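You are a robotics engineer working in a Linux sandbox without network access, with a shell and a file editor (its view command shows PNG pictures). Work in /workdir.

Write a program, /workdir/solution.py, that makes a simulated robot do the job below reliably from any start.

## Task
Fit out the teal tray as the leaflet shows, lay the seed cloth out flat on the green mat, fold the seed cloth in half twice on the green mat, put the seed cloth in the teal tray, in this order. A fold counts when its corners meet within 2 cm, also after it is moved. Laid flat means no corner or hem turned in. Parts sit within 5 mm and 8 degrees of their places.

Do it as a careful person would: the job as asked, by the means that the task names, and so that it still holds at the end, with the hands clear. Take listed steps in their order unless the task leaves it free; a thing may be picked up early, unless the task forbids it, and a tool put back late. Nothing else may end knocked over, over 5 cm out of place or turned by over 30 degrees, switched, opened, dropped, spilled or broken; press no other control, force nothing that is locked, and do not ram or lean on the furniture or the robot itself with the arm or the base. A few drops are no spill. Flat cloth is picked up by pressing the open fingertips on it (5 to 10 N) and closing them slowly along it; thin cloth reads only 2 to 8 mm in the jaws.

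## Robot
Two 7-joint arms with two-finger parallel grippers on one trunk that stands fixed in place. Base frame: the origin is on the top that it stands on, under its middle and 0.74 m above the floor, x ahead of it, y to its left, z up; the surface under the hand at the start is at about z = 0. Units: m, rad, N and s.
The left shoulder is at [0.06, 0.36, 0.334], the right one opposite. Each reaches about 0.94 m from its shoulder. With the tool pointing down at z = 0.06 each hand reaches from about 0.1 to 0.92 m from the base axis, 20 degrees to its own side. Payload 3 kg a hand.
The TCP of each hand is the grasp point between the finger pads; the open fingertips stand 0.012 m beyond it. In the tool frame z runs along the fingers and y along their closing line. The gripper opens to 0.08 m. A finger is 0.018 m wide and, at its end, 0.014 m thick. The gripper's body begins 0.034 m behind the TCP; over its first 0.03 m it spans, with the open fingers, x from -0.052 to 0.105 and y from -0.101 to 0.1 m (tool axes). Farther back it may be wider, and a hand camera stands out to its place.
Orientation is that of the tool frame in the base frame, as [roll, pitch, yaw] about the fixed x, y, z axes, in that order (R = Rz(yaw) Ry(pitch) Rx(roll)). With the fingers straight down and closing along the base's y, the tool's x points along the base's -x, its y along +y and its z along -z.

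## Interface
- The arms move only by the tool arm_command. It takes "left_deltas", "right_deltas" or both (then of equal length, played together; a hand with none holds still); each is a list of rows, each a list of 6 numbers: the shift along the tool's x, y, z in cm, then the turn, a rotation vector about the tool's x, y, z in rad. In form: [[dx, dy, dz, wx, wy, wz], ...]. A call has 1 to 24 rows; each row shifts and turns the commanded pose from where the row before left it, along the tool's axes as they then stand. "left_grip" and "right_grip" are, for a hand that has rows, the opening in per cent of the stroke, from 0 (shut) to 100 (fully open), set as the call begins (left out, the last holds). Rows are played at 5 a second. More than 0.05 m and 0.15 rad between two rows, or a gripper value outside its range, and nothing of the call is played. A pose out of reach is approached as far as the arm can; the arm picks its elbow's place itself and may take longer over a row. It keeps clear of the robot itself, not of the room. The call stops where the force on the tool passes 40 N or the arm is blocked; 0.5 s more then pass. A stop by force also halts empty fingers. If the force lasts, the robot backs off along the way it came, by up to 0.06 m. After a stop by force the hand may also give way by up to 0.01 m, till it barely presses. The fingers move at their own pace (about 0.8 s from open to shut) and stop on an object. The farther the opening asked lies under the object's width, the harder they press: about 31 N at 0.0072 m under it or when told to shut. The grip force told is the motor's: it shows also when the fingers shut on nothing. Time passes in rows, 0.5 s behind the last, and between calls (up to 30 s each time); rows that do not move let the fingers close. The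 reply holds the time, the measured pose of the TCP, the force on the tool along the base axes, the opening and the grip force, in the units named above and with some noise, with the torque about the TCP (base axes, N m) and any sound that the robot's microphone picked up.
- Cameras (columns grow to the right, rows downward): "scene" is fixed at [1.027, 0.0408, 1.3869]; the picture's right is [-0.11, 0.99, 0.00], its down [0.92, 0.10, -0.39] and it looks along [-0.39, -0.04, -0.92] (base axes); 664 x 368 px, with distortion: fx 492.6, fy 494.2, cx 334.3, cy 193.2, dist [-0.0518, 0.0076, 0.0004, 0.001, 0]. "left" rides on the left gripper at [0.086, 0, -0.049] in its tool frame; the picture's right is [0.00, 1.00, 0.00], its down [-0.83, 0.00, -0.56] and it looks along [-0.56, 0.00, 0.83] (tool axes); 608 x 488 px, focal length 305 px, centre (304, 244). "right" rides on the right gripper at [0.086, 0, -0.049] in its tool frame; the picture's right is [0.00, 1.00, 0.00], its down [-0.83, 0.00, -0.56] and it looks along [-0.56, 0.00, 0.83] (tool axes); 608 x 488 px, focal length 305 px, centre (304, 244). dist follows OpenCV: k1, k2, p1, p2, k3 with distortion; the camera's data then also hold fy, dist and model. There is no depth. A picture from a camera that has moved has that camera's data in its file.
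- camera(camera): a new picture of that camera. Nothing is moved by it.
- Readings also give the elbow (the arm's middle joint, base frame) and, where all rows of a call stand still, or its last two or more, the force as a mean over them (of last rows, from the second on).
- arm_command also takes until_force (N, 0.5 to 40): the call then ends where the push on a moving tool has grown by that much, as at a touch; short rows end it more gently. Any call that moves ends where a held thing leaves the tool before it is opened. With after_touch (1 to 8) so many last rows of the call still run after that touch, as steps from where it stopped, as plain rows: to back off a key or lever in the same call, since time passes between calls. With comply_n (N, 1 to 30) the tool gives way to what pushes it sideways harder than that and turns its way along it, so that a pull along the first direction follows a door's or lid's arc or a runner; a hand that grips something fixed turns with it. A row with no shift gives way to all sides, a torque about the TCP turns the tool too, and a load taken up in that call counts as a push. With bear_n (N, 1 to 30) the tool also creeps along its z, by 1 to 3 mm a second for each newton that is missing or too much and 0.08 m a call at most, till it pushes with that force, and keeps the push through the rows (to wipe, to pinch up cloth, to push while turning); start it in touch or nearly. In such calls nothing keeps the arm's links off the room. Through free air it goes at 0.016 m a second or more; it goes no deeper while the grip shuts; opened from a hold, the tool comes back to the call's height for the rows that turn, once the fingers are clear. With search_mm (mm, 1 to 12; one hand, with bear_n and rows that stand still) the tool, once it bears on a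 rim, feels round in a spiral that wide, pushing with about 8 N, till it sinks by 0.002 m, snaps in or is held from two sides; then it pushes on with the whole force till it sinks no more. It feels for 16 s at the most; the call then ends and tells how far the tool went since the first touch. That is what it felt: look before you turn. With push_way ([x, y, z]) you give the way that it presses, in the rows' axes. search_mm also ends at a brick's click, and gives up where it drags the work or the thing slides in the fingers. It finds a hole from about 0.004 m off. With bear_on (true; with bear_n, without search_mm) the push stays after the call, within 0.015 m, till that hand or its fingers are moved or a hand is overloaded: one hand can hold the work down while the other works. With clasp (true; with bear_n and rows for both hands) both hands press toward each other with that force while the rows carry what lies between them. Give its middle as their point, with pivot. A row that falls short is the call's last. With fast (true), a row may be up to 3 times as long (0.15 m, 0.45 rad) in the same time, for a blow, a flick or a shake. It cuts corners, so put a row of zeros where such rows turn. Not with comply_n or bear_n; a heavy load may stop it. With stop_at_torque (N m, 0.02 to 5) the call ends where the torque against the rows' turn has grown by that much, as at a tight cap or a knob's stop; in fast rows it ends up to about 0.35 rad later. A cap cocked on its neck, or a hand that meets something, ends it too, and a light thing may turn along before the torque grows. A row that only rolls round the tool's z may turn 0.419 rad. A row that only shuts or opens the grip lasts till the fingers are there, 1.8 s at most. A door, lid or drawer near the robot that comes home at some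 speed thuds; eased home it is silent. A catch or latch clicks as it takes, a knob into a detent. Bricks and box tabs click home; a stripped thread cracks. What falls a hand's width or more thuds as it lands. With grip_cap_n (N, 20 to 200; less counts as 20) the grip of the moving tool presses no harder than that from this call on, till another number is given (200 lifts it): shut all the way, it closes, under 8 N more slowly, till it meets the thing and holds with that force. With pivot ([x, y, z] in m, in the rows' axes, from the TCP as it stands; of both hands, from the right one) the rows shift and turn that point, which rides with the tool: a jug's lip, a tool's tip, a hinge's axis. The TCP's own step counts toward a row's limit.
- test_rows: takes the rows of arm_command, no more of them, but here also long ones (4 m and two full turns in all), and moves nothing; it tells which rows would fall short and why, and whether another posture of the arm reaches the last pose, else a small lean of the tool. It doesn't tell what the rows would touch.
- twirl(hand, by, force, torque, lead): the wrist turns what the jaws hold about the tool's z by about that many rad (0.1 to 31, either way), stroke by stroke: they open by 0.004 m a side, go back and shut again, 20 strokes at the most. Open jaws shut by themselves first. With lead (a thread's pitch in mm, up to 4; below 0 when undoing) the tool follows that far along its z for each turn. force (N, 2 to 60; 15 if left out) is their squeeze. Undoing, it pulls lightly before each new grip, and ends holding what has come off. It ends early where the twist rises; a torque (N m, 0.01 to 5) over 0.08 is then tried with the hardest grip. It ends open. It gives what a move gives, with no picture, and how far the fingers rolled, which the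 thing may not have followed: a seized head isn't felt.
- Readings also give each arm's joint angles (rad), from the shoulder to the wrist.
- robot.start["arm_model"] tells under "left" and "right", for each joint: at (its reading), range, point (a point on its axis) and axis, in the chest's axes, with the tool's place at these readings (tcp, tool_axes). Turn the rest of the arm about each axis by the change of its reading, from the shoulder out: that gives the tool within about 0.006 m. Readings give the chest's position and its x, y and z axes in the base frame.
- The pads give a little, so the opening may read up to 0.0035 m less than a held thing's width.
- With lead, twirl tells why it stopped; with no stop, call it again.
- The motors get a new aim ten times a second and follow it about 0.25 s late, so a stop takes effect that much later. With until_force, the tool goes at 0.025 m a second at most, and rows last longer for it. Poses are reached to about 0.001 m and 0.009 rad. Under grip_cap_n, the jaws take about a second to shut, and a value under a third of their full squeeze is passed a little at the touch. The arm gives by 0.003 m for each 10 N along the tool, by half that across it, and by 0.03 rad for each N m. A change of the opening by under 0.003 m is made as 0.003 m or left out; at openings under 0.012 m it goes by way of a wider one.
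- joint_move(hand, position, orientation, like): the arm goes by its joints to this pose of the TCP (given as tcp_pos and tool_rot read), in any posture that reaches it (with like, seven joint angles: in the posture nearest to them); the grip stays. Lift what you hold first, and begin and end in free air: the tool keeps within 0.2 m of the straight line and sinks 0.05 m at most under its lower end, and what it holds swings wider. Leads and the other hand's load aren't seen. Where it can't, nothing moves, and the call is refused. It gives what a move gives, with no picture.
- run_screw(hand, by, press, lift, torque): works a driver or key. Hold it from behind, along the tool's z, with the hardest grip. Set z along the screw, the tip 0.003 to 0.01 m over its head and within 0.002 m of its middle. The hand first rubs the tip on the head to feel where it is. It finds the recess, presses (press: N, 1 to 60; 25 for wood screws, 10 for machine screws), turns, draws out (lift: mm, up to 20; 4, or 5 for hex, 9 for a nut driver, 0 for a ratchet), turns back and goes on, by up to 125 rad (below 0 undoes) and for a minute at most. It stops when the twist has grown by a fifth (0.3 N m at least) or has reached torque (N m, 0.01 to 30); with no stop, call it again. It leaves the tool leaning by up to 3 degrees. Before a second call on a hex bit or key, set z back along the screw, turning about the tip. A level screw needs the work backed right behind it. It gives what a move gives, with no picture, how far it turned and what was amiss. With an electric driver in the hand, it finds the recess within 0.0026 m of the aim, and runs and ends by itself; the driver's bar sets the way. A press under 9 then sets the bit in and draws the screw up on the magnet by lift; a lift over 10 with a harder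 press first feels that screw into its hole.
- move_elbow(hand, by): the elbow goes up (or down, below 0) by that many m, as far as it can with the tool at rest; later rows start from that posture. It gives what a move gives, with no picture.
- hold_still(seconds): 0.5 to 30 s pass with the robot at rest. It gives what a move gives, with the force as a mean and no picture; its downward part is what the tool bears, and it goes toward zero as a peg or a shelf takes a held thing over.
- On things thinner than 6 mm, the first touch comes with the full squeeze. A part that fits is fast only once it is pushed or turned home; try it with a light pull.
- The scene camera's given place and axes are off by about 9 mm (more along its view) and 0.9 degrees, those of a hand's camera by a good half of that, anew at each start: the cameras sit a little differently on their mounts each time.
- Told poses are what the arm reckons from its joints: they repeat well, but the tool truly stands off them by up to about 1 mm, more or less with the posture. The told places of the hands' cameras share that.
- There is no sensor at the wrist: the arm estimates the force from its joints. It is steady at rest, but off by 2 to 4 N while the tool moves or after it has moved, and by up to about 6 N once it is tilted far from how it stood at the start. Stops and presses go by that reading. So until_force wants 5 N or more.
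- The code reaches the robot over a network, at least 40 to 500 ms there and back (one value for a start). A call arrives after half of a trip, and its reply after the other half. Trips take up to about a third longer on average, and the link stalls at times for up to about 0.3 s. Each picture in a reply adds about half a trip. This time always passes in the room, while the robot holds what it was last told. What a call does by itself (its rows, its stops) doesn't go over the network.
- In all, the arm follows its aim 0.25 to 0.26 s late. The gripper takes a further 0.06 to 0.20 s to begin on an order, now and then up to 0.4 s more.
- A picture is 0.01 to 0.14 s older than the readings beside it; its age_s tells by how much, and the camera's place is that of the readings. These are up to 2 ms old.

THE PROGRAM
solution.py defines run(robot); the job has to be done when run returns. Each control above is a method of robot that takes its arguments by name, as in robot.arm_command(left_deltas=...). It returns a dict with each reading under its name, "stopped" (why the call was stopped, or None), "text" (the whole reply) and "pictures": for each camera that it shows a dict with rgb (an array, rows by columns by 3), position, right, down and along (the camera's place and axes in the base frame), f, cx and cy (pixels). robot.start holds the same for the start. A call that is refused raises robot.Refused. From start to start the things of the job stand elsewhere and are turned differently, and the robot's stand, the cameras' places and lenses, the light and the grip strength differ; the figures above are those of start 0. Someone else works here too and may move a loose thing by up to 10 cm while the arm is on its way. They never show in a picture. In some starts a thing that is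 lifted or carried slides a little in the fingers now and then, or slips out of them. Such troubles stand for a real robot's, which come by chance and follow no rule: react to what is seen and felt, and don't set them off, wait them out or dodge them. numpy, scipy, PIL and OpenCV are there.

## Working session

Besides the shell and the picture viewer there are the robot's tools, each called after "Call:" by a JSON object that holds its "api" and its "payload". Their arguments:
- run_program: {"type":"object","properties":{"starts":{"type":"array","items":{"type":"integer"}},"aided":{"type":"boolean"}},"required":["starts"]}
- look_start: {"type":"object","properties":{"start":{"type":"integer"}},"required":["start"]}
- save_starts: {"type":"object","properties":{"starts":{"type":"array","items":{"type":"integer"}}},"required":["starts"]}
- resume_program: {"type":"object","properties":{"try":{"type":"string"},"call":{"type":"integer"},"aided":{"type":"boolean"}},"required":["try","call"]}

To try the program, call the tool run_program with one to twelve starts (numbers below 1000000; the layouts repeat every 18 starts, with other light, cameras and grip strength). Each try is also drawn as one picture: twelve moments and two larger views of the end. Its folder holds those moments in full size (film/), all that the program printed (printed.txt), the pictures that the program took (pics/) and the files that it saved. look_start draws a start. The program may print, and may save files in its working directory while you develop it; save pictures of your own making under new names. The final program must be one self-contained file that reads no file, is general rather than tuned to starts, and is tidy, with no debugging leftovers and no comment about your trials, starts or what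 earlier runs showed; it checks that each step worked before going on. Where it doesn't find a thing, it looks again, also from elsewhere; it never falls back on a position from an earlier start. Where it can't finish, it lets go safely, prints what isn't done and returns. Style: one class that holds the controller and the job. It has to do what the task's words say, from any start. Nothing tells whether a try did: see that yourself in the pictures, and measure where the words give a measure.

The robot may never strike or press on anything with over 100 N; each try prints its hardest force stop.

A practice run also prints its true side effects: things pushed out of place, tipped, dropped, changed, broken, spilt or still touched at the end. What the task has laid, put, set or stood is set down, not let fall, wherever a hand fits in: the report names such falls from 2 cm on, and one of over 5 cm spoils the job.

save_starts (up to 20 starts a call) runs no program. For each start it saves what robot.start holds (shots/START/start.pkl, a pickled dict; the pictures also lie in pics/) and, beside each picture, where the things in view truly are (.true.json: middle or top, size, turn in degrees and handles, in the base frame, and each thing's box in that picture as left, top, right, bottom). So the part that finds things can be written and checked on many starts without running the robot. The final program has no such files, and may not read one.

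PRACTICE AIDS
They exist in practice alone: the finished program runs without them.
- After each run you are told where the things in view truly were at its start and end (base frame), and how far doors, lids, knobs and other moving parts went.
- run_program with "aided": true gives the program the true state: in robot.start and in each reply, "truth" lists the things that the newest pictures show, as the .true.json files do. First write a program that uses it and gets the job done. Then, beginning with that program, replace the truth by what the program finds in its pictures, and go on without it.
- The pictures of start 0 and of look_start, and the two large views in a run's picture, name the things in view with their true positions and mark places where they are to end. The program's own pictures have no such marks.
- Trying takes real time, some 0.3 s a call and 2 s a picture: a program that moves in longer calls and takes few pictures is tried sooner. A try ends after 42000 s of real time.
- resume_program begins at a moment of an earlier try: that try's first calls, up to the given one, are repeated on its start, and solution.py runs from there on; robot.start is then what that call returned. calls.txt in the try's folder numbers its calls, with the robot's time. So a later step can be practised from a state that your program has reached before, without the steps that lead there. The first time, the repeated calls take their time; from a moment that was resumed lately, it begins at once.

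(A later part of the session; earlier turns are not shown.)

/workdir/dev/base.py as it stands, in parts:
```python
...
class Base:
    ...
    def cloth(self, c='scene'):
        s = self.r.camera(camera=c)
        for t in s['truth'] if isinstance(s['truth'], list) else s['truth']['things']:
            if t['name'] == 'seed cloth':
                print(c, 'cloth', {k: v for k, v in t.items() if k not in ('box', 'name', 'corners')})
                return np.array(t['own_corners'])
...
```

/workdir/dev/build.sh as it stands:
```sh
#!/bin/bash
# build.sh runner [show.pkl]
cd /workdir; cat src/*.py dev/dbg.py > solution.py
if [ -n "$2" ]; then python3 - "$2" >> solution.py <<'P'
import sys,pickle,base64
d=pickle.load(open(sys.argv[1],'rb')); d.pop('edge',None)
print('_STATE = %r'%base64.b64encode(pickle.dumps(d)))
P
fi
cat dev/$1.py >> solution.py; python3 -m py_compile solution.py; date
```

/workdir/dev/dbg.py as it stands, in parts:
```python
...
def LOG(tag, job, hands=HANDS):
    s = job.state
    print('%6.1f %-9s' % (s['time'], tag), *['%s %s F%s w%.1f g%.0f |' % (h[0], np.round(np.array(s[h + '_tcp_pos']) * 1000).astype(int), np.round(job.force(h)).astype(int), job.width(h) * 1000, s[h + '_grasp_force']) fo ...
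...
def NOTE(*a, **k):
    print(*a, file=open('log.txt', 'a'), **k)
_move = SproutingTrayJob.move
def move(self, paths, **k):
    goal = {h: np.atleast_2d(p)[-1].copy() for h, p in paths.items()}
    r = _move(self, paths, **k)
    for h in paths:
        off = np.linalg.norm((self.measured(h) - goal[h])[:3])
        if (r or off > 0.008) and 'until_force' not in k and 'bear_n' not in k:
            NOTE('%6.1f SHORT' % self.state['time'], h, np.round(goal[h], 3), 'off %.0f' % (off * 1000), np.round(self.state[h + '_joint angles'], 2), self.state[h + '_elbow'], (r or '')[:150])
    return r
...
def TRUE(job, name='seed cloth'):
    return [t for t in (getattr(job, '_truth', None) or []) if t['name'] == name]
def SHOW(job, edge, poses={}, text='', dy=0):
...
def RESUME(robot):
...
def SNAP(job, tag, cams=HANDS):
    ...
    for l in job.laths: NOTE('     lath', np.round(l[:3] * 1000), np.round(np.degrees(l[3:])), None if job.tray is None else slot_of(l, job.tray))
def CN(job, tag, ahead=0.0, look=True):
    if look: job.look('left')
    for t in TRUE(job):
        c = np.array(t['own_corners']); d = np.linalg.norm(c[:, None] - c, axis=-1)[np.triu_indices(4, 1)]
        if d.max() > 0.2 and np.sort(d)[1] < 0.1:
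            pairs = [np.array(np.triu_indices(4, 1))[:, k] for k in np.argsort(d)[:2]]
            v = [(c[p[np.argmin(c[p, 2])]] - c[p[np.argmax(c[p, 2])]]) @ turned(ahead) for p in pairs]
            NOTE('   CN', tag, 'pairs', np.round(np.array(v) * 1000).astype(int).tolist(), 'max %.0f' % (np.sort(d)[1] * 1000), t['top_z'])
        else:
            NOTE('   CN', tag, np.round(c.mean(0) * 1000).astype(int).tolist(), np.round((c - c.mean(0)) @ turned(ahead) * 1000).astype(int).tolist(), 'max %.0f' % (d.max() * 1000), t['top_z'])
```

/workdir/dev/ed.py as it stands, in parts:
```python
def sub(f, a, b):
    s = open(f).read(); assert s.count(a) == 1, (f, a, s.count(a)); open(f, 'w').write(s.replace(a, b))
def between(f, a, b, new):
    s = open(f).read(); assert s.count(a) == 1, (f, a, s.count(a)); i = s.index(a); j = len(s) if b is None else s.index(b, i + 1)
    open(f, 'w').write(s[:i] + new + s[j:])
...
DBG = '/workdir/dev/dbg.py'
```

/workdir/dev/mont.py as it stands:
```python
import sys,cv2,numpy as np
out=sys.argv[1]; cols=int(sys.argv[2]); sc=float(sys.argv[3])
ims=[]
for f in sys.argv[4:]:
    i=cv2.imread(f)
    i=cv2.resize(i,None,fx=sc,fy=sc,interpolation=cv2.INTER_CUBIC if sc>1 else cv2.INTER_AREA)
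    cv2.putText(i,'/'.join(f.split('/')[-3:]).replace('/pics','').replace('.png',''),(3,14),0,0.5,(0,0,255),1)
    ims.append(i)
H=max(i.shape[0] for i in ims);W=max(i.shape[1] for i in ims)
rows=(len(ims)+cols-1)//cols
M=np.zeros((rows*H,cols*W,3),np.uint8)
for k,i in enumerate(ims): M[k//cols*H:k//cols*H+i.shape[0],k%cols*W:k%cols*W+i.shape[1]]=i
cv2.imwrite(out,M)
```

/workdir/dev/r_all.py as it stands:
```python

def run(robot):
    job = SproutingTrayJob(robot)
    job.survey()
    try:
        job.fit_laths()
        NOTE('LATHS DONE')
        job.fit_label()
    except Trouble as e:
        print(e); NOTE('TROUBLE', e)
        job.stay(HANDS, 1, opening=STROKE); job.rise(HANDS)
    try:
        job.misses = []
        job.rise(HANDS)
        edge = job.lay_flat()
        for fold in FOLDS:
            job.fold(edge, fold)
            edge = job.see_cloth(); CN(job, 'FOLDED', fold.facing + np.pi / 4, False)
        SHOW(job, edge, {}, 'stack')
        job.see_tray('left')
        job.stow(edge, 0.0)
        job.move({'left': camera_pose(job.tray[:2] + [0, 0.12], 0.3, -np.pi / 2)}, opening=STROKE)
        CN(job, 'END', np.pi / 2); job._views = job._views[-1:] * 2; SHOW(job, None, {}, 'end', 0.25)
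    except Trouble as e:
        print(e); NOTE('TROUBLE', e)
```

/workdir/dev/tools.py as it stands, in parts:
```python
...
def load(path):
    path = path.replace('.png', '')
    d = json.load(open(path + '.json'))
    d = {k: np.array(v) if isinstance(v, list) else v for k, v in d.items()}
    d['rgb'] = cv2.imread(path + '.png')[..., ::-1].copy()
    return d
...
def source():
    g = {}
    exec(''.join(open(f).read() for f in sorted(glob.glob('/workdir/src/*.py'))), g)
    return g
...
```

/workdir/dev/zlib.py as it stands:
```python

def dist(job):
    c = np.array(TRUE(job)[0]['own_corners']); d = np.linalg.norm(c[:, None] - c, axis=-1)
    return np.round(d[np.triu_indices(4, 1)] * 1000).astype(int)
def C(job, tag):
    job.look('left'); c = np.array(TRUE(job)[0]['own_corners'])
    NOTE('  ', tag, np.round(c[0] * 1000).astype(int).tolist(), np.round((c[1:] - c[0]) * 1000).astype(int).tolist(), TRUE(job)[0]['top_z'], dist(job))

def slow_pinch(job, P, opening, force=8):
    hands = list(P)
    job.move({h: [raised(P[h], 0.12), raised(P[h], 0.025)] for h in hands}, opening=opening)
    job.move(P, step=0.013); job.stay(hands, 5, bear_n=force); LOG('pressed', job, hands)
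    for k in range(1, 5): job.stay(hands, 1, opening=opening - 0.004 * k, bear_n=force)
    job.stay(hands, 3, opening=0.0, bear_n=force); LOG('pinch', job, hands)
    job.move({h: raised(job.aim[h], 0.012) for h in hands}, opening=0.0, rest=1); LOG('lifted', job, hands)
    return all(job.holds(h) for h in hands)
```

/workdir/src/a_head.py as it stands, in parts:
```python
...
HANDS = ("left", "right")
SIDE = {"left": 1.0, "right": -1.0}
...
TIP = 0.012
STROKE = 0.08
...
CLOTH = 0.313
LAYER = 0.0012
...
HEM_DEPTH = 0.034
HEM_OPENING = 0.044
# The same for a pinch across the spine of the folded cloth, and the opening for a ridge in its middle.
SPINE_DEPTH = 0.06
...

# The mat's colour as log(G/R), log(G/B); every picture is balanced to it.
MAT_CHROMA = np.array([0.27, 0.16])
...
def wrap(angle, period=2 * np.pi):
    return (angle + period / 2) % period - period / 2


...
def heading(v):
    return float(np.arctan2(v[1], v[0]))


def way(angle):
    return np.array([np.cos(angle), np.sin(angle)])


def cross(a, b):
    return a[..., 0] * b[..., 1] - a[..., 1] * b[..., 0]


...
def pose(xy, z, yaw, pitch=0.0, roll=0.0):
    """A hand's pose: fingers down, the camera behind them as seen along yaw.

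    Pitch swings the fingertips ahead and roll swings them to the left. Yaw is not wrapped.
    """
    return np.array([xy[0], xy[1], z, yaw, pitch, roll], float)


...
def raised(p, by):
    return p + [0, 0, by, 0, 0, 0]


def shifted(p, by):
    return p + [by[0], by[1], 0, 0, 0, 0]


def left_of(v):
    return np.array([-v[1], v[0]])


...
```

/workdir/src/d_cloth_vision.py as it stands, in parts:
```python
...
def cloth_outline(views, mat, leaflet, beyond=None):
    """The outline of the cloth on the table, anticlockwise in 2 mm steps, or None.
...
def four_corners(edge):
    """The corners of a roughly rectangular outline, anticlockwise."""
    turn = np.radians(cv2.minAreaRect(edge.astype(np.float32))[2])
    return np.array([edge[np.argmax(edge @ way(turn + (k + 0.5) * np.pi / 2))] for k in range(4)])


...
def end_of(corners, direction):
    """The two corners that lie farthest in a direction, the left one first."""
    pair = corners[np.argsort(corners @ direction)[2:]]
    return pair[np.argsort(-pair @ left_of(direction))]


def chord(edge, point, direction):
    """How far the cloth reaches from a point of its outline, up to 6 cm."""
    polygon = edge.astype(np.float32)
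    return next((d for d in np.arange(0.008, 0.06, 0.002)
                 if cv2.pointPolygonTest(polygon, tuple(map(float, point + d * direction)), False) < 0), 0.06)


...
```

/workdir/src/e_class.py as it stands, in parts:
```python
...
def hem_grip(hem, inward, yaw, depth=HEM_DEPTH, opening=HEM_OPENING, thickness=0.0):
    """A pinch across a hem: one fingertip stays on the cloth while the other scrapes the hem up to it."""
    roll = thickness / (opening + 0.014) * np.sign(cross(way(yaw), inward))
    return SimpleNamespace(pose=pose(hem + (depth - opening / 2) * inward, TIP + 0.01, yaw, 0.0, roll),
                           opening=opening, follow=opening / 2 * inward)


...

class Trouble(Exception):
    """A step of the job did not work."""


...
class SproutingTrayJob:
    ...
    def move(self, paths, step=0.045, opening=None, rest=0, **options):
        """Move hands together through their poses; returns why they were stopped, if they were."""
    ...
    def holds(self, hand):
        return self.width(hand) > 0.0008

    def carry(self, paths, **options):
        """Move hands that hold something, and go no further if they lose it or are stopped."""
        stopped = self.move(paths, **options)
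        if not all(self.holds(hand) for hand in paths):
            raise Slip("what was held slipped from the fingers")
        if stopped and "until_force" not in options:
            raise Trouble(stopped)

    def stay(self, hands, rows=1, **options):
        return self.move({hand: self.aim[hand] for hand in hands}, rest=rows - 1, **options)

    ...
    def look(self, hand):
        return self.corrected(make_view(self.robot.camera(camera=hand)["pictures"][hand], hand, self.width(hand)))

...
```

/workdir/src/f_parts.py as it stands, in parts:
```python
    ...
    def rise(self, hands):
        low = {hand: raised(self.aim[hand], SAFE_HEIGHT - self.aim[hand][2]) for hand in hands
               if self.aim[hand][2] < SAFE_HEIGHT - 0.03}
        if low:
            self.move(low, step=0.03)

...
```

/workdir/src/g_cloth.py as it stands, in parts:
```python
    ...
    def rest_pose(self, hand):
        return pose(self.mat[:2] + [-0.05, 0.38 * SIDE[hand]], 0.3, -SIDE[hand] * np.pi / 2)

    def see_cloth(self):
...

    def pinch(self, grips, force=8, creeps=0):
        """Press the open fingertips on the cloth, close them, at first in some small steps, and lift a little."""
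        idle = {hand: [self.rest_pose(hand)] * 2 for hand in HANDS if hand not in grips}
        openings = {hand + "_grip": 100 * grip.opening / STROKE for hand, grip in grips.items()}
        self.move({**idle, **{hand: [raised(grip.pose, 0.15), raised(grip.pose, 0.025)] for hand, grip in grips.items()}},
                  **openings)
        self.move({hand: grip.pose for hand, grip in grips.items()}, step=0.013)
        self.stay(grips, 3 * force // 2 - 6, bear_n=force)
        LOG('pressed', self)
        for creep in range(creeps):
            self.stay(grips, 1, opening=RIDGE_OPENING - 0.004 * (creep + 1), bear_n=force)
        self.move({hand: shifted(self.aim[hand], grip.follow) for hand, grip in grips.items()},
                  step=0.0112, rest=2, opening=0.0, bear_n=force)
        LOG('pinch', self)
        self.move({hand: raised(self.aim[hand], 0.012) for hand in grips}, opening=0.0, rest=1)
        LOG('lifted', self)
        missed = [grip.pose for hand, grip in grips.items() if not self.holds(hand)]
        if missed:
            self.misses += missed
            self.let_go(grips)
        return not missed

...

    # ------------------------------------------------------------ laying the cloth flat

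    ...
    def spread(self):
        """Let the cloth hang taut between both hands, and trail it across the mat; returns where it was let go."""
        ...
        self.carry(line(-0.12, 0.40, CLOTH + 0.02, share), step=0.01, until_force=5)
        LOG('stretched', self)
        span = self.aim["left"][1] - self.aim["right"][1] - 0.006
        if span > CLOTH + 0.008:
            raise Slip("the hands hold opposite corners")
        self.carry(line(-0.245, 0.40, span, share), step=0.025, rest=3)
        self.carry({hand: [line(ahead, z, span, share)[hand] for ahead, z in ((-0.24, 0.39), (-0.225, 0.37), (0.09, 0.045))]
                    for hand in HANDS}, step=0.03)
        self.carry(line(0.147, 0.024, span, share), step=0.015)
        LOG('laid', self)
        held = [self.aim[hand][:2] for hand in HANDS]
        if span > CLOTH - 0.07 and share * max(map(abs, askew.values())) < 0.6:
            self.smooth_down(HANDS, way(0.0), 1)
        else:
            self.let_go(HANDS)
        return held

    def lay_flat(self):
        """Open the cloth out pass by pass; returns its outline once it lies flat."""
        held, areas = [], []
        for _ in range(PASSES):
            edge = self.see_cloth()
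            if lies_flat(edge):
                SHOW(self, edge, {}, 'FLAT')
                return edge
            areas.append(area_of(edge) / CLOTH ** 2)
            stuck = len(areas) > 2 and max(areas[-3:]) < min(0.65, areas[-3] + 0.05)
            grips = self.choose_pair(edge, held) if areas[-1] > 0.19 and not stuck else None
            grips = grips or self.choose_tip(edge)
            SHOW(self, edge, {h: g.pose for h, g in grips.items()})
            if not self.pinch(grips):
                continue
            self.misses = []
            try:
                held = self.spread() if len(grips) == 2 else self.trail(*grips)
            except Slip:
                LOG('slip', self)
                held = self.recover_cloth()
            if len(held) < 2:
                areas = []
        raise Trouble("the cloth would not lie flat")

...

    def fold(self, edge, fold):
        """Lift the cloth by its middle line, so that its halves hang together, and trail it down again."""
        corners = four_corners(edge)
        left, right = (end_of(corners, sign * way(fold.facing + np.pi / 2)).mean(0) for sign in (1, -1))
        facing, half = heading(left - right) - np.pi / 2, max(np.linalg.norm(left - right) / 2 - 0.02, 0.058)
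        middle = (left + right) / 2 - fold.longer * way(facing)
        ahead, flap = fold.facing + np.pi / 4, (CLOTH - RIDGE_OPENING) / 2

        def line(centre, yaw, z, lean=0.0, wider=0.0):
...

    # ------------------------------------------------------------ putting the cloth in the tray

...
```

```bash
cd /workdir && mkdir -p dev/old && mv dev/zlib.py dev/old/z_lib.py && mv dev/x?.py dev/y?.py dev/z?.py dev/e?.py dev/old/ 2>/dev/null; mv dev/old/ed.py dev/ 2>/dev/null; rm -rf dev/__pycache__; cat dev/ed.py; python3 - <<'P'
import sys; sys.path.insert(0,'dev')
from tools import *
g=source()
for s,n in ((7,3),(7,11),(7,12),(4,12),(11,10)):
    d=pickle.load(open(f'runs/041_start{s}/show_{n:02d}.pkl','rb'))
    L=d['leaflet']; print(s,n,np.round(L.normal,2),round(L.depth,3),np.round(d['mat'],3))
    for h,p in d['poses'].items():
        P=g['hand_points'](p-[0,0,0.008,0,0,0]); a=0.9*(P[:,:2]@L.normal-L.depth+0.48*P[:,2])
        print('   ',h,np.round(p,3),'leaflet room %.0f'%(a.min()*1000))
P
python3 dev/mont.py v/a.png 6 0.55 runs/041_start7/show_*.png runs/041_start9/show_*.png
```

```text
def sub(f, a, b):
    s = open(f).read(); assert s.count(a) == 1, (f, a, s.count(a)); open(f, 'w').write(s.replace(a, b))
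def between(f, a, b, new):
    s = open(f).read(); assert s.count(a) == 1, (f, a, s.count(a)); i = s.index(a); j = len(s) if b is None else s.index(b, i + 1)
    open(f, 'w').write(s[:i] + new + s[j:])
A, B, C, D, E, F, G = ['/workdir/src/' + n + '.py' for n in ('a_head', 'b_vision', 'c_parts_vision', 'd_cloth_vision', 'e_class', 'f_parts', 'g_cloth')]
DBG = '/workdir/dev/dbg.py'
7 3 [1. 0.] 0.292 [ 0.51  -0.096 -0.001  0.379]
    left [ 0.457 -0.017  0.022 -2.143  0.     0.   ] leaflet room 76
    right [ 0.426 -0.202  0.022  0.144  0.    -0.   ] leaflet room 45
7 11 [1. 0.] 0.29 [ 0.51  -0.096 -0.001  0.379]
    left [ 4.110e-01  1.000e-03  2.200e-02 -1.401e+00  0.000e+00  0.000e+00] leaflet room 35
    right [ 0.466 -0.269  0.022  1.813  0.    -0.   ] leaflet room 83
7 12 [1. 0.] 0.292 [ 0.51  -0.096 -0.001  0.379]
    left [ 0.669  0.048  0.022 -3.154  0.     0.   ] leaflet room 313
    right [ 0.431  0.032  0.022  0.056  0.    -0.   ] leaflet room 51
4 12 [ 1.   -0.09] 0.266 [0.51  0.055 0.001 0.379]
    left [ 0.403  0.124  0.022 -1.455  0.     0.   ] leaflet room 37
    right [ 0.434 -0.12   0.022  1.704  0.    -0.   ] leaflet room 84
11 10 [0.99 0.17] 0.296 [ 0.511  0.055 -0.002  0.379]
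    left [ 0.407  0.175  0.022 -1.713  0.     0.   ] leaflet room 45
    right [ 0.423 -0.09   0.022  1.678  0.    -0.   ] leaflet room 24
```

View /workdir/v/a.png

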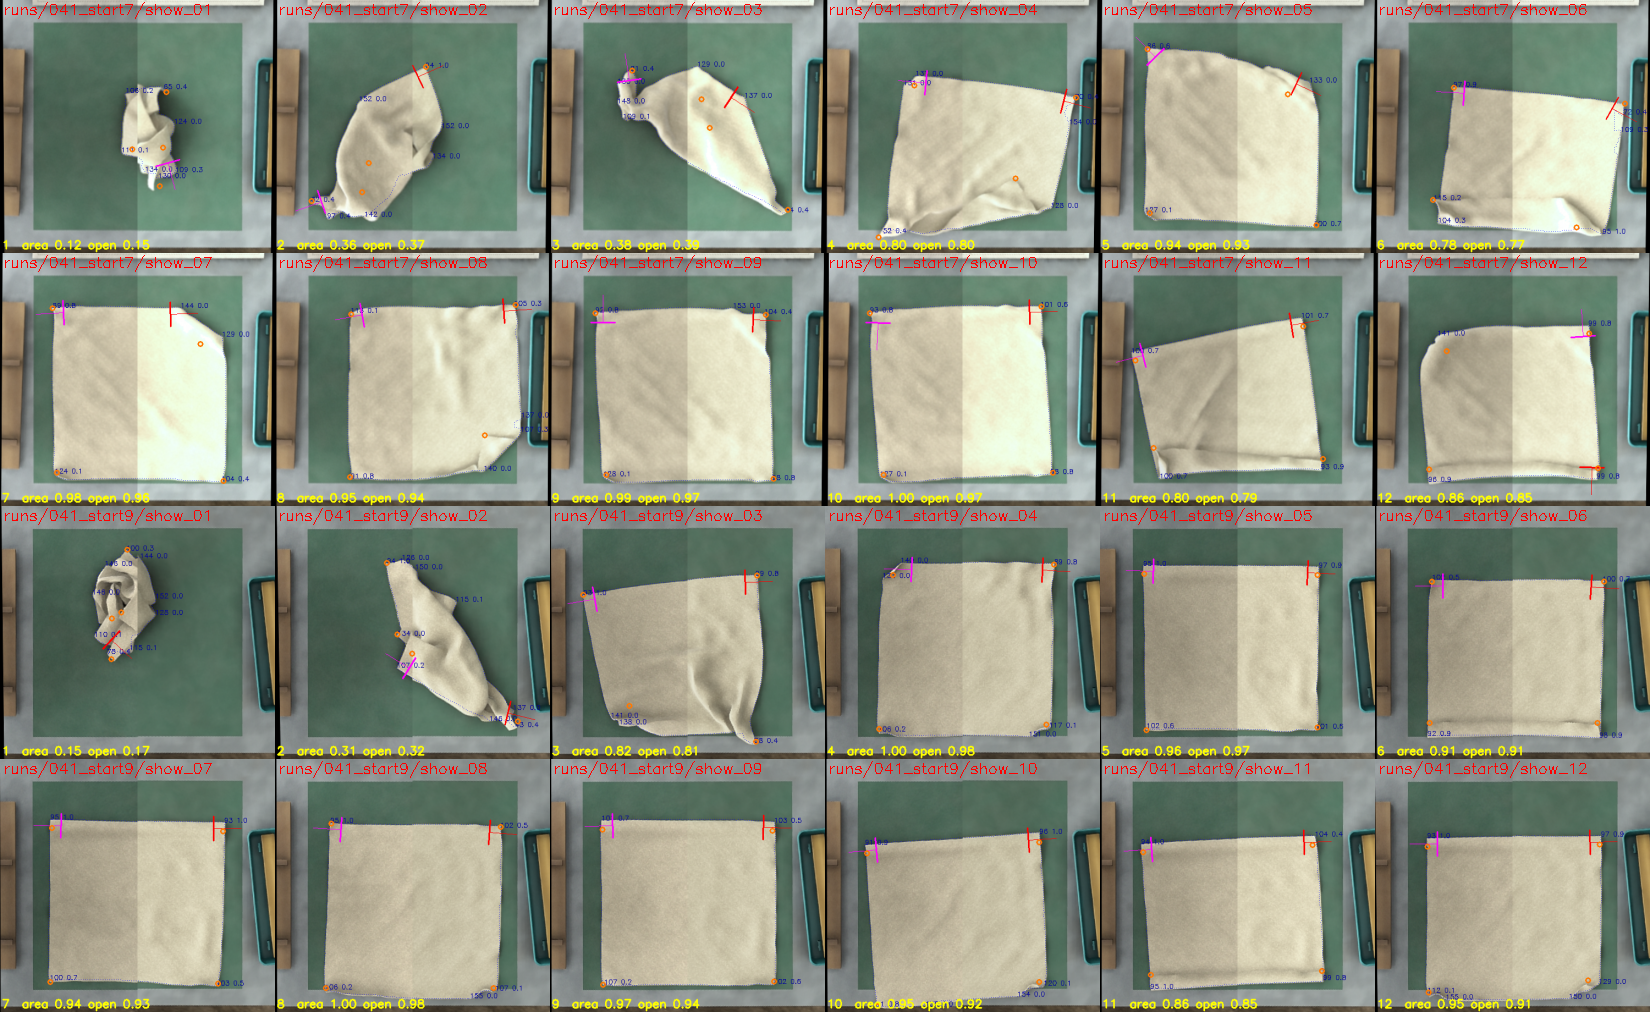

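```bash
cd /workdir && cp -r src dev/old/src_041 && python3 - <<'P'
import sys; sys.path.insert(0,'dev')
from ed import *
between(A, "# The same for a pinch across the spine", "# The mat's colour", '''# The same for a pinch across the spine of the folded cloth.
SPINE_DEPTH = 0.06
SPINE_OPENING = 0.068
# How far inside a hem the shut fingers stand as they begin to smooth it out.
SWEEP_DEPTH = 0.068

''')
between(G, "    def pinch(self, grips", "    # ------------------------------------------------------------ laying the cloth flat", '''    def press(self, poses, force, **openings):
        """Bring the fingertips down from just above their poses until they press on the cloth."""
        self.move(poses, step=0.013, **openings)
        self.stay(poses, 6, bear_n=force)
        LOG('pressed', self)

    def pinch(self, grips, force=8):
        """Press the open fingertips on the cloth, close them along it and lift a little."""
        idle = {hand: [self.rest_pose(hand)] * 2 for hand in HANDS if hand not in grips}
        openings = {hand + "_grip": 100 * grip.opening / STROKE for hand, grip in grips.items()}
        self.move({**idle, **{hand: [raised(grip.pose, 0.15), raised(grip.pose, 0.025)] for hand, grip in grips.items()}},
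                  **openings)
        self.press({hand: grip.pose for hand, grip in grips.items()}, force)
        self.move({hand: shifted(self.aim[hand], grip.follow) for hand, grip in grips.items()},
                  step=0.0112, rest=2, opening=0.0, bear_n=force)
        LOG('pinch', self)
        self.move({hand: raised(self.aim[hand], 0.012) for hand in grips}, opening=0.0, rest=1)
        LOG('lifted', self)
        missed = [grip.pose for hand, grip in grips.items() if not self.holds(hand)]
        if missed:
            self.misses += missed
            self.let_go(grips)
        return not missed

    def let_go(self, hands, lift=0.1):
        self.stay(hands, 1, opening=0.03)
        self.move({hand: raised(self.aim[hand], lift) for hand in hands})

    def sweep(self, strokes):
        """Smooth hems outwards: the inner finger pins the cloth while the opening jaws slide the outer one off it."""
        self.move({hand: raised(stroke.pose, 0.03) for hand, stroke in strokes.items()}, opening=0.0)
        self.press({hand: stroke.pose for hand, stroke in strokes.items()}, 6)
        for opening in (STROKE / 2, STROKE):
            self.move({hand: shifted(self.aim[hand], stroke.follow / 2) for hand, stroke in strokes.items()},
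                      step=0.0101, rest=1, opening=opening, bear_n=6)
        LOG('swept', self)
        self.move({hand: raised(self.aim[hand], 0.04) for hand in strokes})

''')
sub(A, "class Trouble(", '''def stroke_to(hem, outward, yaw, depth=SWEEP_DEPTH):
    """A stroke out over a hem, with the inner fingertip a little lower than the outer one."""
    return SimpleNamespace(pose=pose(hem - depth * outward, TIP + 0.012, yaw, 0.0, 0.02 * np.sign(cross(way(yaw), outward))),
                           opening=STROKE, follow=STROKE / 2 * outward)


class Trouble(''')
between(G, "        self.carry(line(0.147, 0.024", "    def lay_flat", '''        self.carry(line(0.135, 0.018, span, share), step=0.015)
        LOG('laid', self)
        held = [self.aim[hand][:2] for hand in HANDS]
        self.let_go(HANDS, 0.04)
        if span > CLOTH - 0.07:
            self.sweep({hand: stroke_to(point + [HEM_DEPTH, 0.0], way(0.0), -SIDE[hand] * np.pi / 2) for hand, point in zip(HANDS, held)})
        self.rise(HANDS)
        return held

''')
between(G, "    def fold(self, edge, fold):", "    # ------------------------------------------------------------ putting the cloth", '''    def fold(self, edge, facing, asides, layers, place):
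        """Take the hem that faces one way and lay it on the opposite one.

        Each hand takes it so far to the left of its middle; before that, the cloth's middle is drawn to a place.
        """
        corners = four_corners(edge)
        near, far = hem_of(corners, facing), hem_of(corners, facing + np.pi)
        far.facing -= np.pi
        length = np.linalg.norm(near.middle - far.middle)

        def line(hem, inside, z):
            return {hand: pose(hem.middle - inside * way(hem.facing) + aside * left_of(way(hem.facing)), TIP + z,
                               hem.facing - SIDE[hand] * np.pi / 2) for hand, aside in asides.items()}

        def through(*stops):
            return {hand: [stop[hand] for stop in stops] for hand in asides}

        grips = {hand: hem_grip(p[:2], -way(near.facing), p[3], thickness=LAYER * (layers - 1)) for hand, p in line(near, 0.0, 0.0).items()}
        SHOW(self, edge, {h: g.pose for h, g in grips.items()}, 'fold')
        if not self.pinch(grips):
            return
        CN(self, 'pinched', facing)
        if place is not None:
            near = SimpleNamespace(middle=place + length / 2 * way(facing), facing=facing)
            self.carry(line(near, HEM_DEPTH, 0.02), step=0.015)
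        flap = length / 2 - HEM_DEPTH
        self.carry(through(*(line(near, length / 2 - (flap - 0.004) * np.cos(a), 0.85 * flap * np.sin(a) + 0.005)
                             for a in np.radians((30, 60, 90, 112, 135)))), step=0.02, rest=1)
        reached = np.mean([self.aim[hand][:2] for hand in asides], 0)
        views = [self.look(hand) for hand in asides]
        part = cloth_outline(views, self.mat, self.leaflet, (reached - 0.035 * way(near.facing), -way(near.facing)))
        far = hem_of(four_corners(part), near.facing + np.pi)
        far.facing -= np.pi
        NOTE('   far', np.round(far.middle * 1000), round(far.facing, 3), round(far.length, 3), 'near', np.round(near.middle * 1000), round(near.facing, 3))
        CN(self, 'over', facing, False)
        self.carry(through(line(far, -HEM_DEPTH - 0.012, 0.04), line(far, -HEM_DEPTH, 0.003 + 2 * layers * LAYER)), step=0.012, rest=1)
        LOG('laid', self); CN(self, 'laid', facing); SNAP(self, 'laid', asides)
        self.let_go(asides, 0.04)
        CN(self, 'open', facing); SNAP(self, 'open', asides)
        self.sweep({hand: stroke_to(p[:2], -way(far.facing), p[3]) for hand, p in line(far, 0.0, 0.0).items()})
        CN(self, 'swept', facing); SNAP(self, 'swept', asides)
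        self.rise(HANDS)

''')
sub(D, "def chord(", '''def hem_of(corners, facing):
    """The side of a quadrangle that faces about one way: its middle, its length and the way it truly faces."""
    left, right = end_of(corners, way(facing))
    return SimpleNamespace(middle=(left + right) / 2, length=np.linalg.norm(left - right),
                           facing=facing + wrap(heading(left - right) - np.pi / 2 - facing))


def chord(''')
between(DBG, "def CN(", None, '''def CN(job, tag, ahead=0.0, look=True):
    if look: job.look('left')
    for t in TRUE(job):
        c = np.array(t['own_corners']); d = np.linalg.norm(c[:, None] - c, axis=-1)[np.triu_indices(4, 1)]
        NOTE('   CN', tag, str(np.round(c * 1000).astype(int).tolist()).replace(' ', ''), 'pairs %.0f %.0f all %.0f' % (*np.sort(d)[:2] * 1000, d.max() * 1000), t['top_z'])
''')
sub(DBG, "    r = _move(self, paths, **k)\n", "    r = _move(self, paths, **k)\n    if r and 'limit' in r: NOTE('FORCE', k, self.state['text'][:900].replace('\\n', ' | '))\n")
open('dev/a1.py','w').write('''
def run(robot):
    job = RESUME(robot)
    try:
        edge = job.see_cloth(); SHOW(job, edge)
        near = hem_of(four_corners(edge), np.pi); f = near.facing
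        grips = {h: hem_grip(near.middle - SIDE[h] * (near.length / 2 - 0.02) * left_of(way(f)), -way(f), f - np.pi - SIDE[h] * np.pi / 2) for h in HANDS}
        job.pinch(grips); job.spread()
        edge = job.see_cloth()
        job.fold(edge, 0.0, {h: SIDE[h] * (CLOTH / 2 - 0.02) for h in HANDS}, 1, job.mat[:2] + [0.085, 0.0])
        edge = job.see_cloth()
        job.fold(edge, np.pi / 2, {'left': 0.01}, 2, None)
        SHOW(job, job.see_cloth())
    except Trouble as e:
        NOTE('TROUBLE', e)
''')
P
ls runs/015_start10/*.pkl; cat dev/see.sh; dev/build.sh a1 $(ls runs/015_start10/*.pkl | tail -1)
```

```text
runs/015_start10/show_01.pkl
runs/015_start10/show_02.pkl
runs/015_start10/show_03.pkl
runs/015_start10/show_04.pkl
runs/015_start10/show_05.pkl
runs/015_start10/show_06.pkl
runs/015_start10/show_07.pkl
runs/015_start10/show_08.pkl
runs/015_start10/show_09.pkl
#!/bin/bash
cd /workdir; date; d=$(ls -d runs/* | tail -1); echo $d; grep -v -E '^   (snap|corners)' $d/log.txt | cut -c1-200; python3 dev/mont.py v/a.png ${1:-3} ${2:-0.55} $d/snap_*.png; python3 dev/mont.py v/b.png 3 0.8 $d/show_*.png
python3 - <<'Q'
import cv2,numpy as np
a=cv2.imread('/workdir/v/a.png');b=cv2.imread('/workdir/v/b.png')
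w=max(a.shape[1],b.shape[1]); P=lambda i:np.pad(i,((0,0),(0,w-i.shape[1]),(0,0)))
cv2.imwrite('/workdir/v/a.png',np.vstack([P(a),P(b)]))
Q
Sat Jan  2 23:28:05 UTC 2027Traceback (most recent call last):
  File "<stdin>", line 49, in <module>
  File "/workdir/dev/ed.py", line 2, in sub
    s = open(f).read(); assert s.count(a) == 1, (f, a, s.count(a)); open(f, 'w').write(s.replace(a, b))
                               ^^^^^^^^^^^^^^^
AssertionError: ('/workdir/src/a_head.py', 'class Trouble(', 0)
cat: dev/a1.py: No such file or directory
```

Call:
{"api": "resume_program", "payload": {"try": "015_start10", "call": 74, "aided": true}}

```text
start 10: the program crashed; ended at 133 s after 0 calls; force stops 0; side effects: none; picture: runs/042_start10/film.png
truly, at the start (base frame, m): teal tray middle [0.533, 0.38, 0.016], turned 90.0 degrees; bamboo lath middle [0.497, -0.38, 0.006], turned -90.0 degrees; bamboo lath middle [0.56, -0.287, 0.022], turned 90.0 degrees; bamboo lath middle [0.56, -0.233, 0.022], turned 90.0 degrees; bamboo lath middle [0.326, -0.303, 0.006], turned -13.0 degrees; white seed label middle [0.391, -0.23, 0.049], turned 90.0 degrees; seed cloth middle [0.478, 0.079, 0.027], its own corners [[0.579, 0.058, 0.011], [0.503, 0.089, 0.001], [0.398, 0.093, 0.001], [0.481, 0.034, 0.029]], 14% lying open; teal tray top [0.54, 0.38, 0.016], turned 90.0 degrees; parts board middle [0.53, -0.26, 0.014], turned 90.0 degrees
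truly, at the end (base frame, m): teal tray middle [0.533, 0.38, 0.016], turned 90.0 degrees; bamboo lath middle [0.497, -0.38, 0.006], turned -90.0 degrees; bamboo lath middle [0.56, -0.287, 0.022], turned 90.0 degrees; bamboo lath middle [0.56, -0.233, 0.022], turned 90.0 degrees; bamboo lath middle [0.326, -0.303, 0.006], turned -13.0 degrees; white seed label middle [0.391, -0.23, 0.049], turned 90.0 degrees; seed cloth middle [0.547, 0.067, 0.001], its own corners [[0.383, 0.211, 0.003], [0.401, -0.1, 0.001], [0.714, -0.078, 0.008], [0.696, 0.229, 0.001]], 99% lying open; green mat top [0.51, 0.055, 0.0], turned 90.0 degrees; teal tray top [0.54, 0.38, 0.016], turned 90.0 degrees; parts board middle [0.53, -0.26, 0.014], turned 90.0 degrees; leaflet middle [0.183, 0.067, 0.133], turned 87.0 degrees
Traceback (most recent call last):
KeyError: 'run'
```

```bash
cd /workdir && grep -n "def \|^class" src/g_cloth.py | tr '\n' ' '; grep -c stroke_to src/*.py; python3 - <<'P'
import sys; sys.path.insert(0,'dev')
from ed import *
sub(E, "class Trouble(", '''def stroke_to(hem, outward, yaw, depth=SWEEP_DEPTH):
    """A stroke out over a hem, with the inner fingertip a little lower than the outer one."""
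    return SimpleNamespace(pose=pose(hem - depth * outward, TIP + 0.012, yaw, 0.0, 0.02 * np.sign(cross(way(yaw), outward))),
                           opening=STROKE, follow=STROKE / 2 * outward)


class Trouble(''')
between(G, "        self.carry(line(0.147, 0.024", "    def lay_flat", '''        self.carry(line(0.135, 0.018, span, share), step=0.015)
        LOG('laid', self)
        held = [self.aim[hand][:2] for hand in HANDS]
        self.let_go(HANDS, 0.04)
        if span > CLOTH - 0.07:
            self.sweep({hand: stroke_to(point + [HEM_DEPTH, 0.0], way(0.0), -SIDE[hand] * np.pi / 2) for hand, point in zip(HANDS, held)})
        self.rise(HANDS)
        return held

''')
between(G, "    def fold(self, edge, fold):", "    # ------------------------------------------------------------ putting the cloth", '''    def fold(self, edge, facing, asides, layers, place):
        """Take the hem that faces one way and lay it on the opposite one.

        Each hand takes it so far to the left of its middle; before that, the cloth's middle is drawn to a place.
        """
        corners = four_corners(edge)
        near, far = hem_of(corners, facing), hem_of(corners, facing + np.pi)
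        far.facing -= np.pi
        length = np.linalg.norm(near.middle - far.middle)

        def line(hem, inside, z):
            return {hand: pose(hem.middle - inside * way(hem.facing) + aside * left_of(way(hem.facing)), TIP + z,
                               hem.facing - SIDE[hand] * np.pi / 2) for hand, aside in asides.items()}

        def through(*stops):
            return {hand: [stop[hand] for stop in stops] for hand in asides}

        grips = {hand: hem_grip(p[:2], -way(near.facing), p[3], thickness=LAYER * (layers - 1)) for hand, p in line(near, 0.0, 0.0).items()}
        SHOW(self, edge, {h: g.pose for h, g in grips.items()}, 'fold')
        if not self.pinch(grips):
            return
        CN(self, 'pinched', facing)
        if place is not None:
            near = SimpleNamespace(middle=place + length / 2 * way(facing), facing=facing)
            self.carry(line(near, HEM_DEPTH, 0.02), step=0.015)
        flap = length / 2 - HEM_DEPTH
        self.carry(through(*(line(near, length / 2 - (flap - 0.004) * np.cos(a), 0.85 * flap * np.sin(a) + 0.005)
                             for a in np.radians((30, 60, 90, 112, 135)))), step=0.02, rest=1)
        reached = np.mean([self.aim[hand][:2] for hand in asides], 0)
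        views = [self.look(hand) for hand in asides]
        part = cloth_outline(views, self.mat, self.leaflet, (reached - 0.035 * way(near.facing), -way(near.facing)))
        far = hem_of(four_corners(part), near.facing + np.pi)
        far.facing -= np.pi
        NOTE('   far', np.round(far.middle * 1000), round(far.facing, 3), round(far.length, 3), 'near', np.round(near.middle * 1000), round(near.facing, 3))
        CN(self, 'over', facing, False)
        self.carry(through(line(far, -HEM_DEPTH - 0.012, 0.04), line(far, -HEM_DEPTH, 0.003 + 2 * layers * LAYER)), step=0.012, rest=1)
        LOG('laid', self); CN(self, 'laid', facing); SNAP(self, 'laid', asides)
        self.let_go(asides, 0.04)
        CN(self, 'open', facing); SNAP(self, 'open', asides)
        self.sweep({hand: stroke_to(p[:2], -way(far.facing), p[3]) for hand, p in line(far, 0.0, 0.0).items()})
        CN(self, 'swept', facing); SNAP(self, 'swept', asides)
        self.rise(HANDS)

''')
sub(D, "def chord(", '''def hem_of(corners, facing):
    """The side of a quadrangle that faces about one way: its middle, its length and the way it truly faces."""
    left, right = end_of(corners, way(facing))
    return SimpleNamespace(middle=(left + right) / 2, length=np.linalg.norm(left - right),
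                           facing=facing + wrap(heading(left - right) - np.pi / 2 - facing))


def chord(''')
between(DBG, "def CN(", None, '''def CN(job, tag, ahead=0.0, look=True):
    if look: job.look('left')
    for t in TRUE(job):
        c = np.array(t['own_corners']); d = np.linalg.norm(c[:, None] - c, axis=-1)[np.triu_indices(4, 1)]
        NOTE('   CN', tag, str(np.round(c * 1000).astype(int).tolist()).replace(' ', ''), 'pairs %.0f %.0f all %.0f' % (*np.sort(d)[:2] * 1000, d.max() * 1000), t['top_z'])
''')
sub(DBG, "    r = _move(self, paths, **k)\n", "    r = _move(self, paths, **k)\n    if r and 'limit' in r: NOTE('FORCE', k, self.state['text'][:900].replace('\\n', ' | '))\n")
open('dev/a1.py','w').write('''
def run(robot):
    job = RESUME(robot)
    try:
        edge = job.see_cloth(); SHOW(job, edge)
        near = hem_of(four_corners(edge), np.pi); f = near.facing
        grips = {h: hem_grip(near.middle - SIDE[h] * (near.length / 2 - 0.02) * left_of(way(f)), -way(f), f - np.pi - SIDE[h] * np.pi / 2) for h in HANDS}
        job.pinch(grips); job.spread()
        edge = job.see_cloth()
        job.fold(edge, 0.0, {h: SIDE[h] * (CLOTH / 2 - 0.02) for h in HANDS}, 1, job.mat[:2] + [0.085, 0.0])
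        edge = job.see_cloth()
        job.fold(edge, np.pi / 2, {'left': 0.01}, 2, None)
        SHOW(job, job.see_cloth())
    except Trouble as e:
        NOTE('TROUBLE', e)
''')
P
dev/build.sh a1 runs/015_start10/show_05.pkl && grep -c "^def run" solution.py
```

```text
4:    def watch_pose(self, hand): 7:    def rest_pose(self, hand): 10:    def see_cloth(self): 20:    def can_pinch(self, hand, grip): 24:    def grips_at(self, hand, edge, tip): 39:    def press(self, poses, force, **openings): 45:    def pinch(self, grips, force=8): 63:    def let_go(self, hands, lift=0.1): 67:    def sweep(self, strokes): 79:    def choose_tip(self, edge): 90:    def choose_pair(self, edge, held): 107:    def trail(self, hand): 121:    def spread(self): 129:        def line(ahead, z, width, share): 156:    def lay_flat(self): 181:    def recover_cloth(self): 195:    def fold(self, edge, fold): 203:        def line(centre, yaw, z, lean=0.0, wider=0.0): 207:        def before_end(short, z, lean): 210:        def through(*stops): 229:    def stow(self, edge, ahead): 241:        def in_tray(across, z): src/a_head.py:0
src/b_vision.py:0
src/c_parts_vision.py:0
src/d_cloth_vision.py:0
src/e_class.py:0
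src/f_parts.py:0
src/g_cloth.py:0
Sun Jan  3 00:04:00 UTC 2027
1
```

Call:
{"api": "resume_program", "payload": {"try": "015_start10", "call": 74, "aided": true}}

```text
start 10: the program ran to its end; ended at 255 s after 86 calls; force stops 0; side effects: none; picture: runs/043_start10/film.png
truly, at the start (base frame, m): teal tray middle [0.533, 0.38, 0.016], turned 90.0 degrees; bamboo lath middle [0.497, -0.38, 0.006], turned -90.0 degrees; bamboo lath middle [0.56, -0.287, 0.022], turned 90.0 degrees; bamboo lath middle [0.56, -0.233, 0.022], turned 90.0 degrees; bamboo lath middle [0.326, -0.303, 0.006], turned -13.0 degrees; white seed label middle [0.391, -0.23, 0.049], turned 90.0 degrees; seed cloth middle [0.478, 0.079, 0.027], its own corners [[0.579, 0.058, 0.011], [0.503, 0.089, 0.001], [0.398, 0.093, 0.001], [0.481, 0.034, 0.029]], 14% lying open; teal tray top [0.54, 0.38, 0.016], turned 90.0 degrees; parts board middle [0.53, -0.26, 0.014], turned 90.0 degrees
truly, at the end (base frame, m): teal tray middle [0.533, 0.38, 0.016], turned 90.0 degrees; bamboo lath middle [0.497, -0.38, 0.006], turned -90.0 degrees; bamboo lath middle [0.56, -0.287, 0.022], turned 90.0 degrees; bamboo lath middle [0.56, -0.233, 0.022], turned 90.0 degrees; bamboo lath middle [0.326, -0.303, 0.006], turned -13.0 degrees; white seed label middle [0.391, -0.23, 0.049], turned 90.0 degrees; seed cloth middle [0.514, -0.022, 0.005], its own corners [[0.444, -0.103, 0.006], [0.441, -0.093, 0.003], [0.431, -0.093, 0.001], [0.442, -0.094, 0.005]], 27% lying open; green mat top [0.51, 0.055, 0.0], turned 90.0 degrees; teal tray top [0.54, 0.38, 0.016], turned 90.0 degrees; parts board middle [0.53, -0.26, 0.014], turned 90.0 degrees; leaflet middle [0.183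, 0.067, 0.133], turned 87.0 degrees
```

```bash
cd /workdir && dev/see.sh 3 0.6 | cut -c1-170
```

```text
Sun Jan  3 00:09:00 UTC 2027
runs/043_start10
   shape [312. 308. 313. 304.] blunt 107 dent 5 bulge 6
show 1  area 0.99 open 0.99
 141.8 pressed   l [396 189  14] F[ 0 -1  2] w43.8 g0 | r [412 -79  14] F[ 0 -2  4] w44.0 g0 |  rt10
 143.4 pinch     l [418 190  14] F[-2 -2  7] w2.2 g28 | r [434 -77  14] F[-2 -3  8] w2.4 g27 |  rt15
 144.5 lifted    l [417 190  23] F[-1 -2  0] w2.2 g28 | r [434 -78  22] F[ 0  0 -1] w2.4 g27 |  rt18
 147.3 up        l [390 190 398] F[-1 -2 -1] w2.2 g28 | r [390 -81 396] F[ 2 -2 -2] w2.4 g27 |  rt28
 148.5 stretched l [390 194 397] F[-1 -2  0] w2.2 g28 | r [391 -84 396] F[2 3 0] w2.4 g27 | stopped in row 2 (right hand): the force on the tool changed by as much as was
 157.1 laid      l [645 193  19] F[-2 -4  2] w2.2 g28 | r [644 -82  18] F[ 1 -2  0] w2.4 g27 |  rt60
 164.7 pressed   l [611 194  18] F[-1  0  2] w0.0 g21 | r [610 -82  14] F[ 1 -2  1] w0.0 g22 |  rt72
 167.4 swept     l [651 193  14] F[-3  0  5] w80.1 g0 | r [650 -81  14] F[-1 -2  7] w80.1 g0 |  rt80
   unwind left [-0.19 -0.24  0.57  2.24  0.09  1.11 -1.24] [ 0.4  -0.19  0.01  2.21 -0.05  1.13 -1.14] [ 0.  0.  0.  0. -1.  2.]
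   shape [310. 300. 309. 313.] blunt 103 dent 3 bulge 7
show 2 fold area 0.99 open 0.98
 181.0 pressed   l [665 191  14] F[-1 -1  3] w44.0 g0 | r [662 -82  14] F[ 0 -4  6] w44.0 g0 |  rt93
 183.1 pinch     l [643 191  13] F[-1 -1  7] w2.4 g28 | r [640 -82  14] F[ 2 -1  9] w2.0 g28 |  rt99
 184.4 lifted    l [642 192  22] F[-1 -2  0] w2.4 g28 | r [638 -82  22] F[ 2 -2 -1] w1.8 g29 |  rt103
   CN pinched [[644,213,9],[638,-99,24],[389,-95,1],[366,218,5]] pairs 250 278 all 418 0.024
   far [421.  70.] -0.054 0.312 near [748.  55.] 0.0
   CN over [[514,213,72],[513,-99,87],[412,-84,1],[432,230,5]] pairs 107 133 all 349 0.087
 194.7 laid      l [462 204  15] F[-1 -1  6] w2.4 g28 | r [447 -69  15] F[ 3 -1  5] w1.8 g28 |  rt134
   CN laid [[464,226,3],[446,-85,17],[418,-87,1],[432,229,7]] pairs 32 32 all 316 0.021
   CN open [[445,226,12],[441,-86,3],[430,-87,1],[444,229,6]] pairs 7 11 all 316 0.017
 209.2 pressed   l [496 203  15] F[-1 -2  2] w0.0 g19 | r [480 -70  15] F[-1 -2  4] w0.0 g22 |  rt170
 212.0 swept     l [456 205  15] F[ 2 -2  5] w80.1 g0 | r [442 -68  16] F[ 4 -1  4] w80.1 g0 |  rt180
   CN swept [[442,225,9],[441,-85,3],[431,-85,1],[443,227,6]] pairs 4 10 all 312 0.014
   shape [308. 158. 316. 155.] blunt 105 dent 2 bulge 4
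show 3 fold area 0.51 open 0.52
 225.7 pressed   l [508 212  13] F[-2 -1  4] w44.0 g0 | r [ 462 -324  299] F[0 1 1] w80.1 g0 |  rt197
 227.2 pinch     l [510 191  14] F[-2  3  7] w5.1 g28 | r [ 462 -324  299] F[0 1 0] w80.1 g0 |  rt202
 228.3 lifted    l [508 190  23] F[-1 -1  0] w5.1 g28 | r [ 462 -324  298] F[0 1 0] w80.1 g0 |  rt206
   CN pinched [[461,215,42],[441,-83,3],[431,-84,1],[467,220,28]] pairs 10 16 all 307 0.042
   far [515. -91.] 1.485 0.168 near [518. 225.] 1.585
   CN over [[464,13,103],[441,-83,3],[431,-84,1],[488,29,89]] pairs 10 32 all 154 0.103
 236.1 laid      l [507 -56  17] F[-1 -1  5] w5.3 g28 | r [ 462 -324  299] F[0 1 0] w80.1 g0 |  rt232
   CN laid [[462,-76,45],[442,-84,3],[432,-83,1],[500,-24,40]] pairs 10 47 all 98 0.045
   CN open [[447,-86,8],[442,-76,3],[432,-76,1],[446,-77,7]] pairs 6 9 all 19 0.04
 244.6 pressed   l [510 -22  16] F[-1 -1  3] w0.0 g21 | r [ 462 -324  298] F[0 0 1] w80.1 g0 |  rt247
 247.4 swept     l [507 -63  16] F[-1  2  5] w79.6 g1 | r [ 462 -324  298] F[0 0 1] w80.1 g0 |  rt255
   CN swept [[444,-103,6],[441,-93,3],[431,-93,1],[442,-94,5]] pairs 2 9 all 17 0.029
   shape [161. 143. 162. 147.] blunt 118 dent 1 bulge 10
show 4  area 0.26 open 0.27
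```

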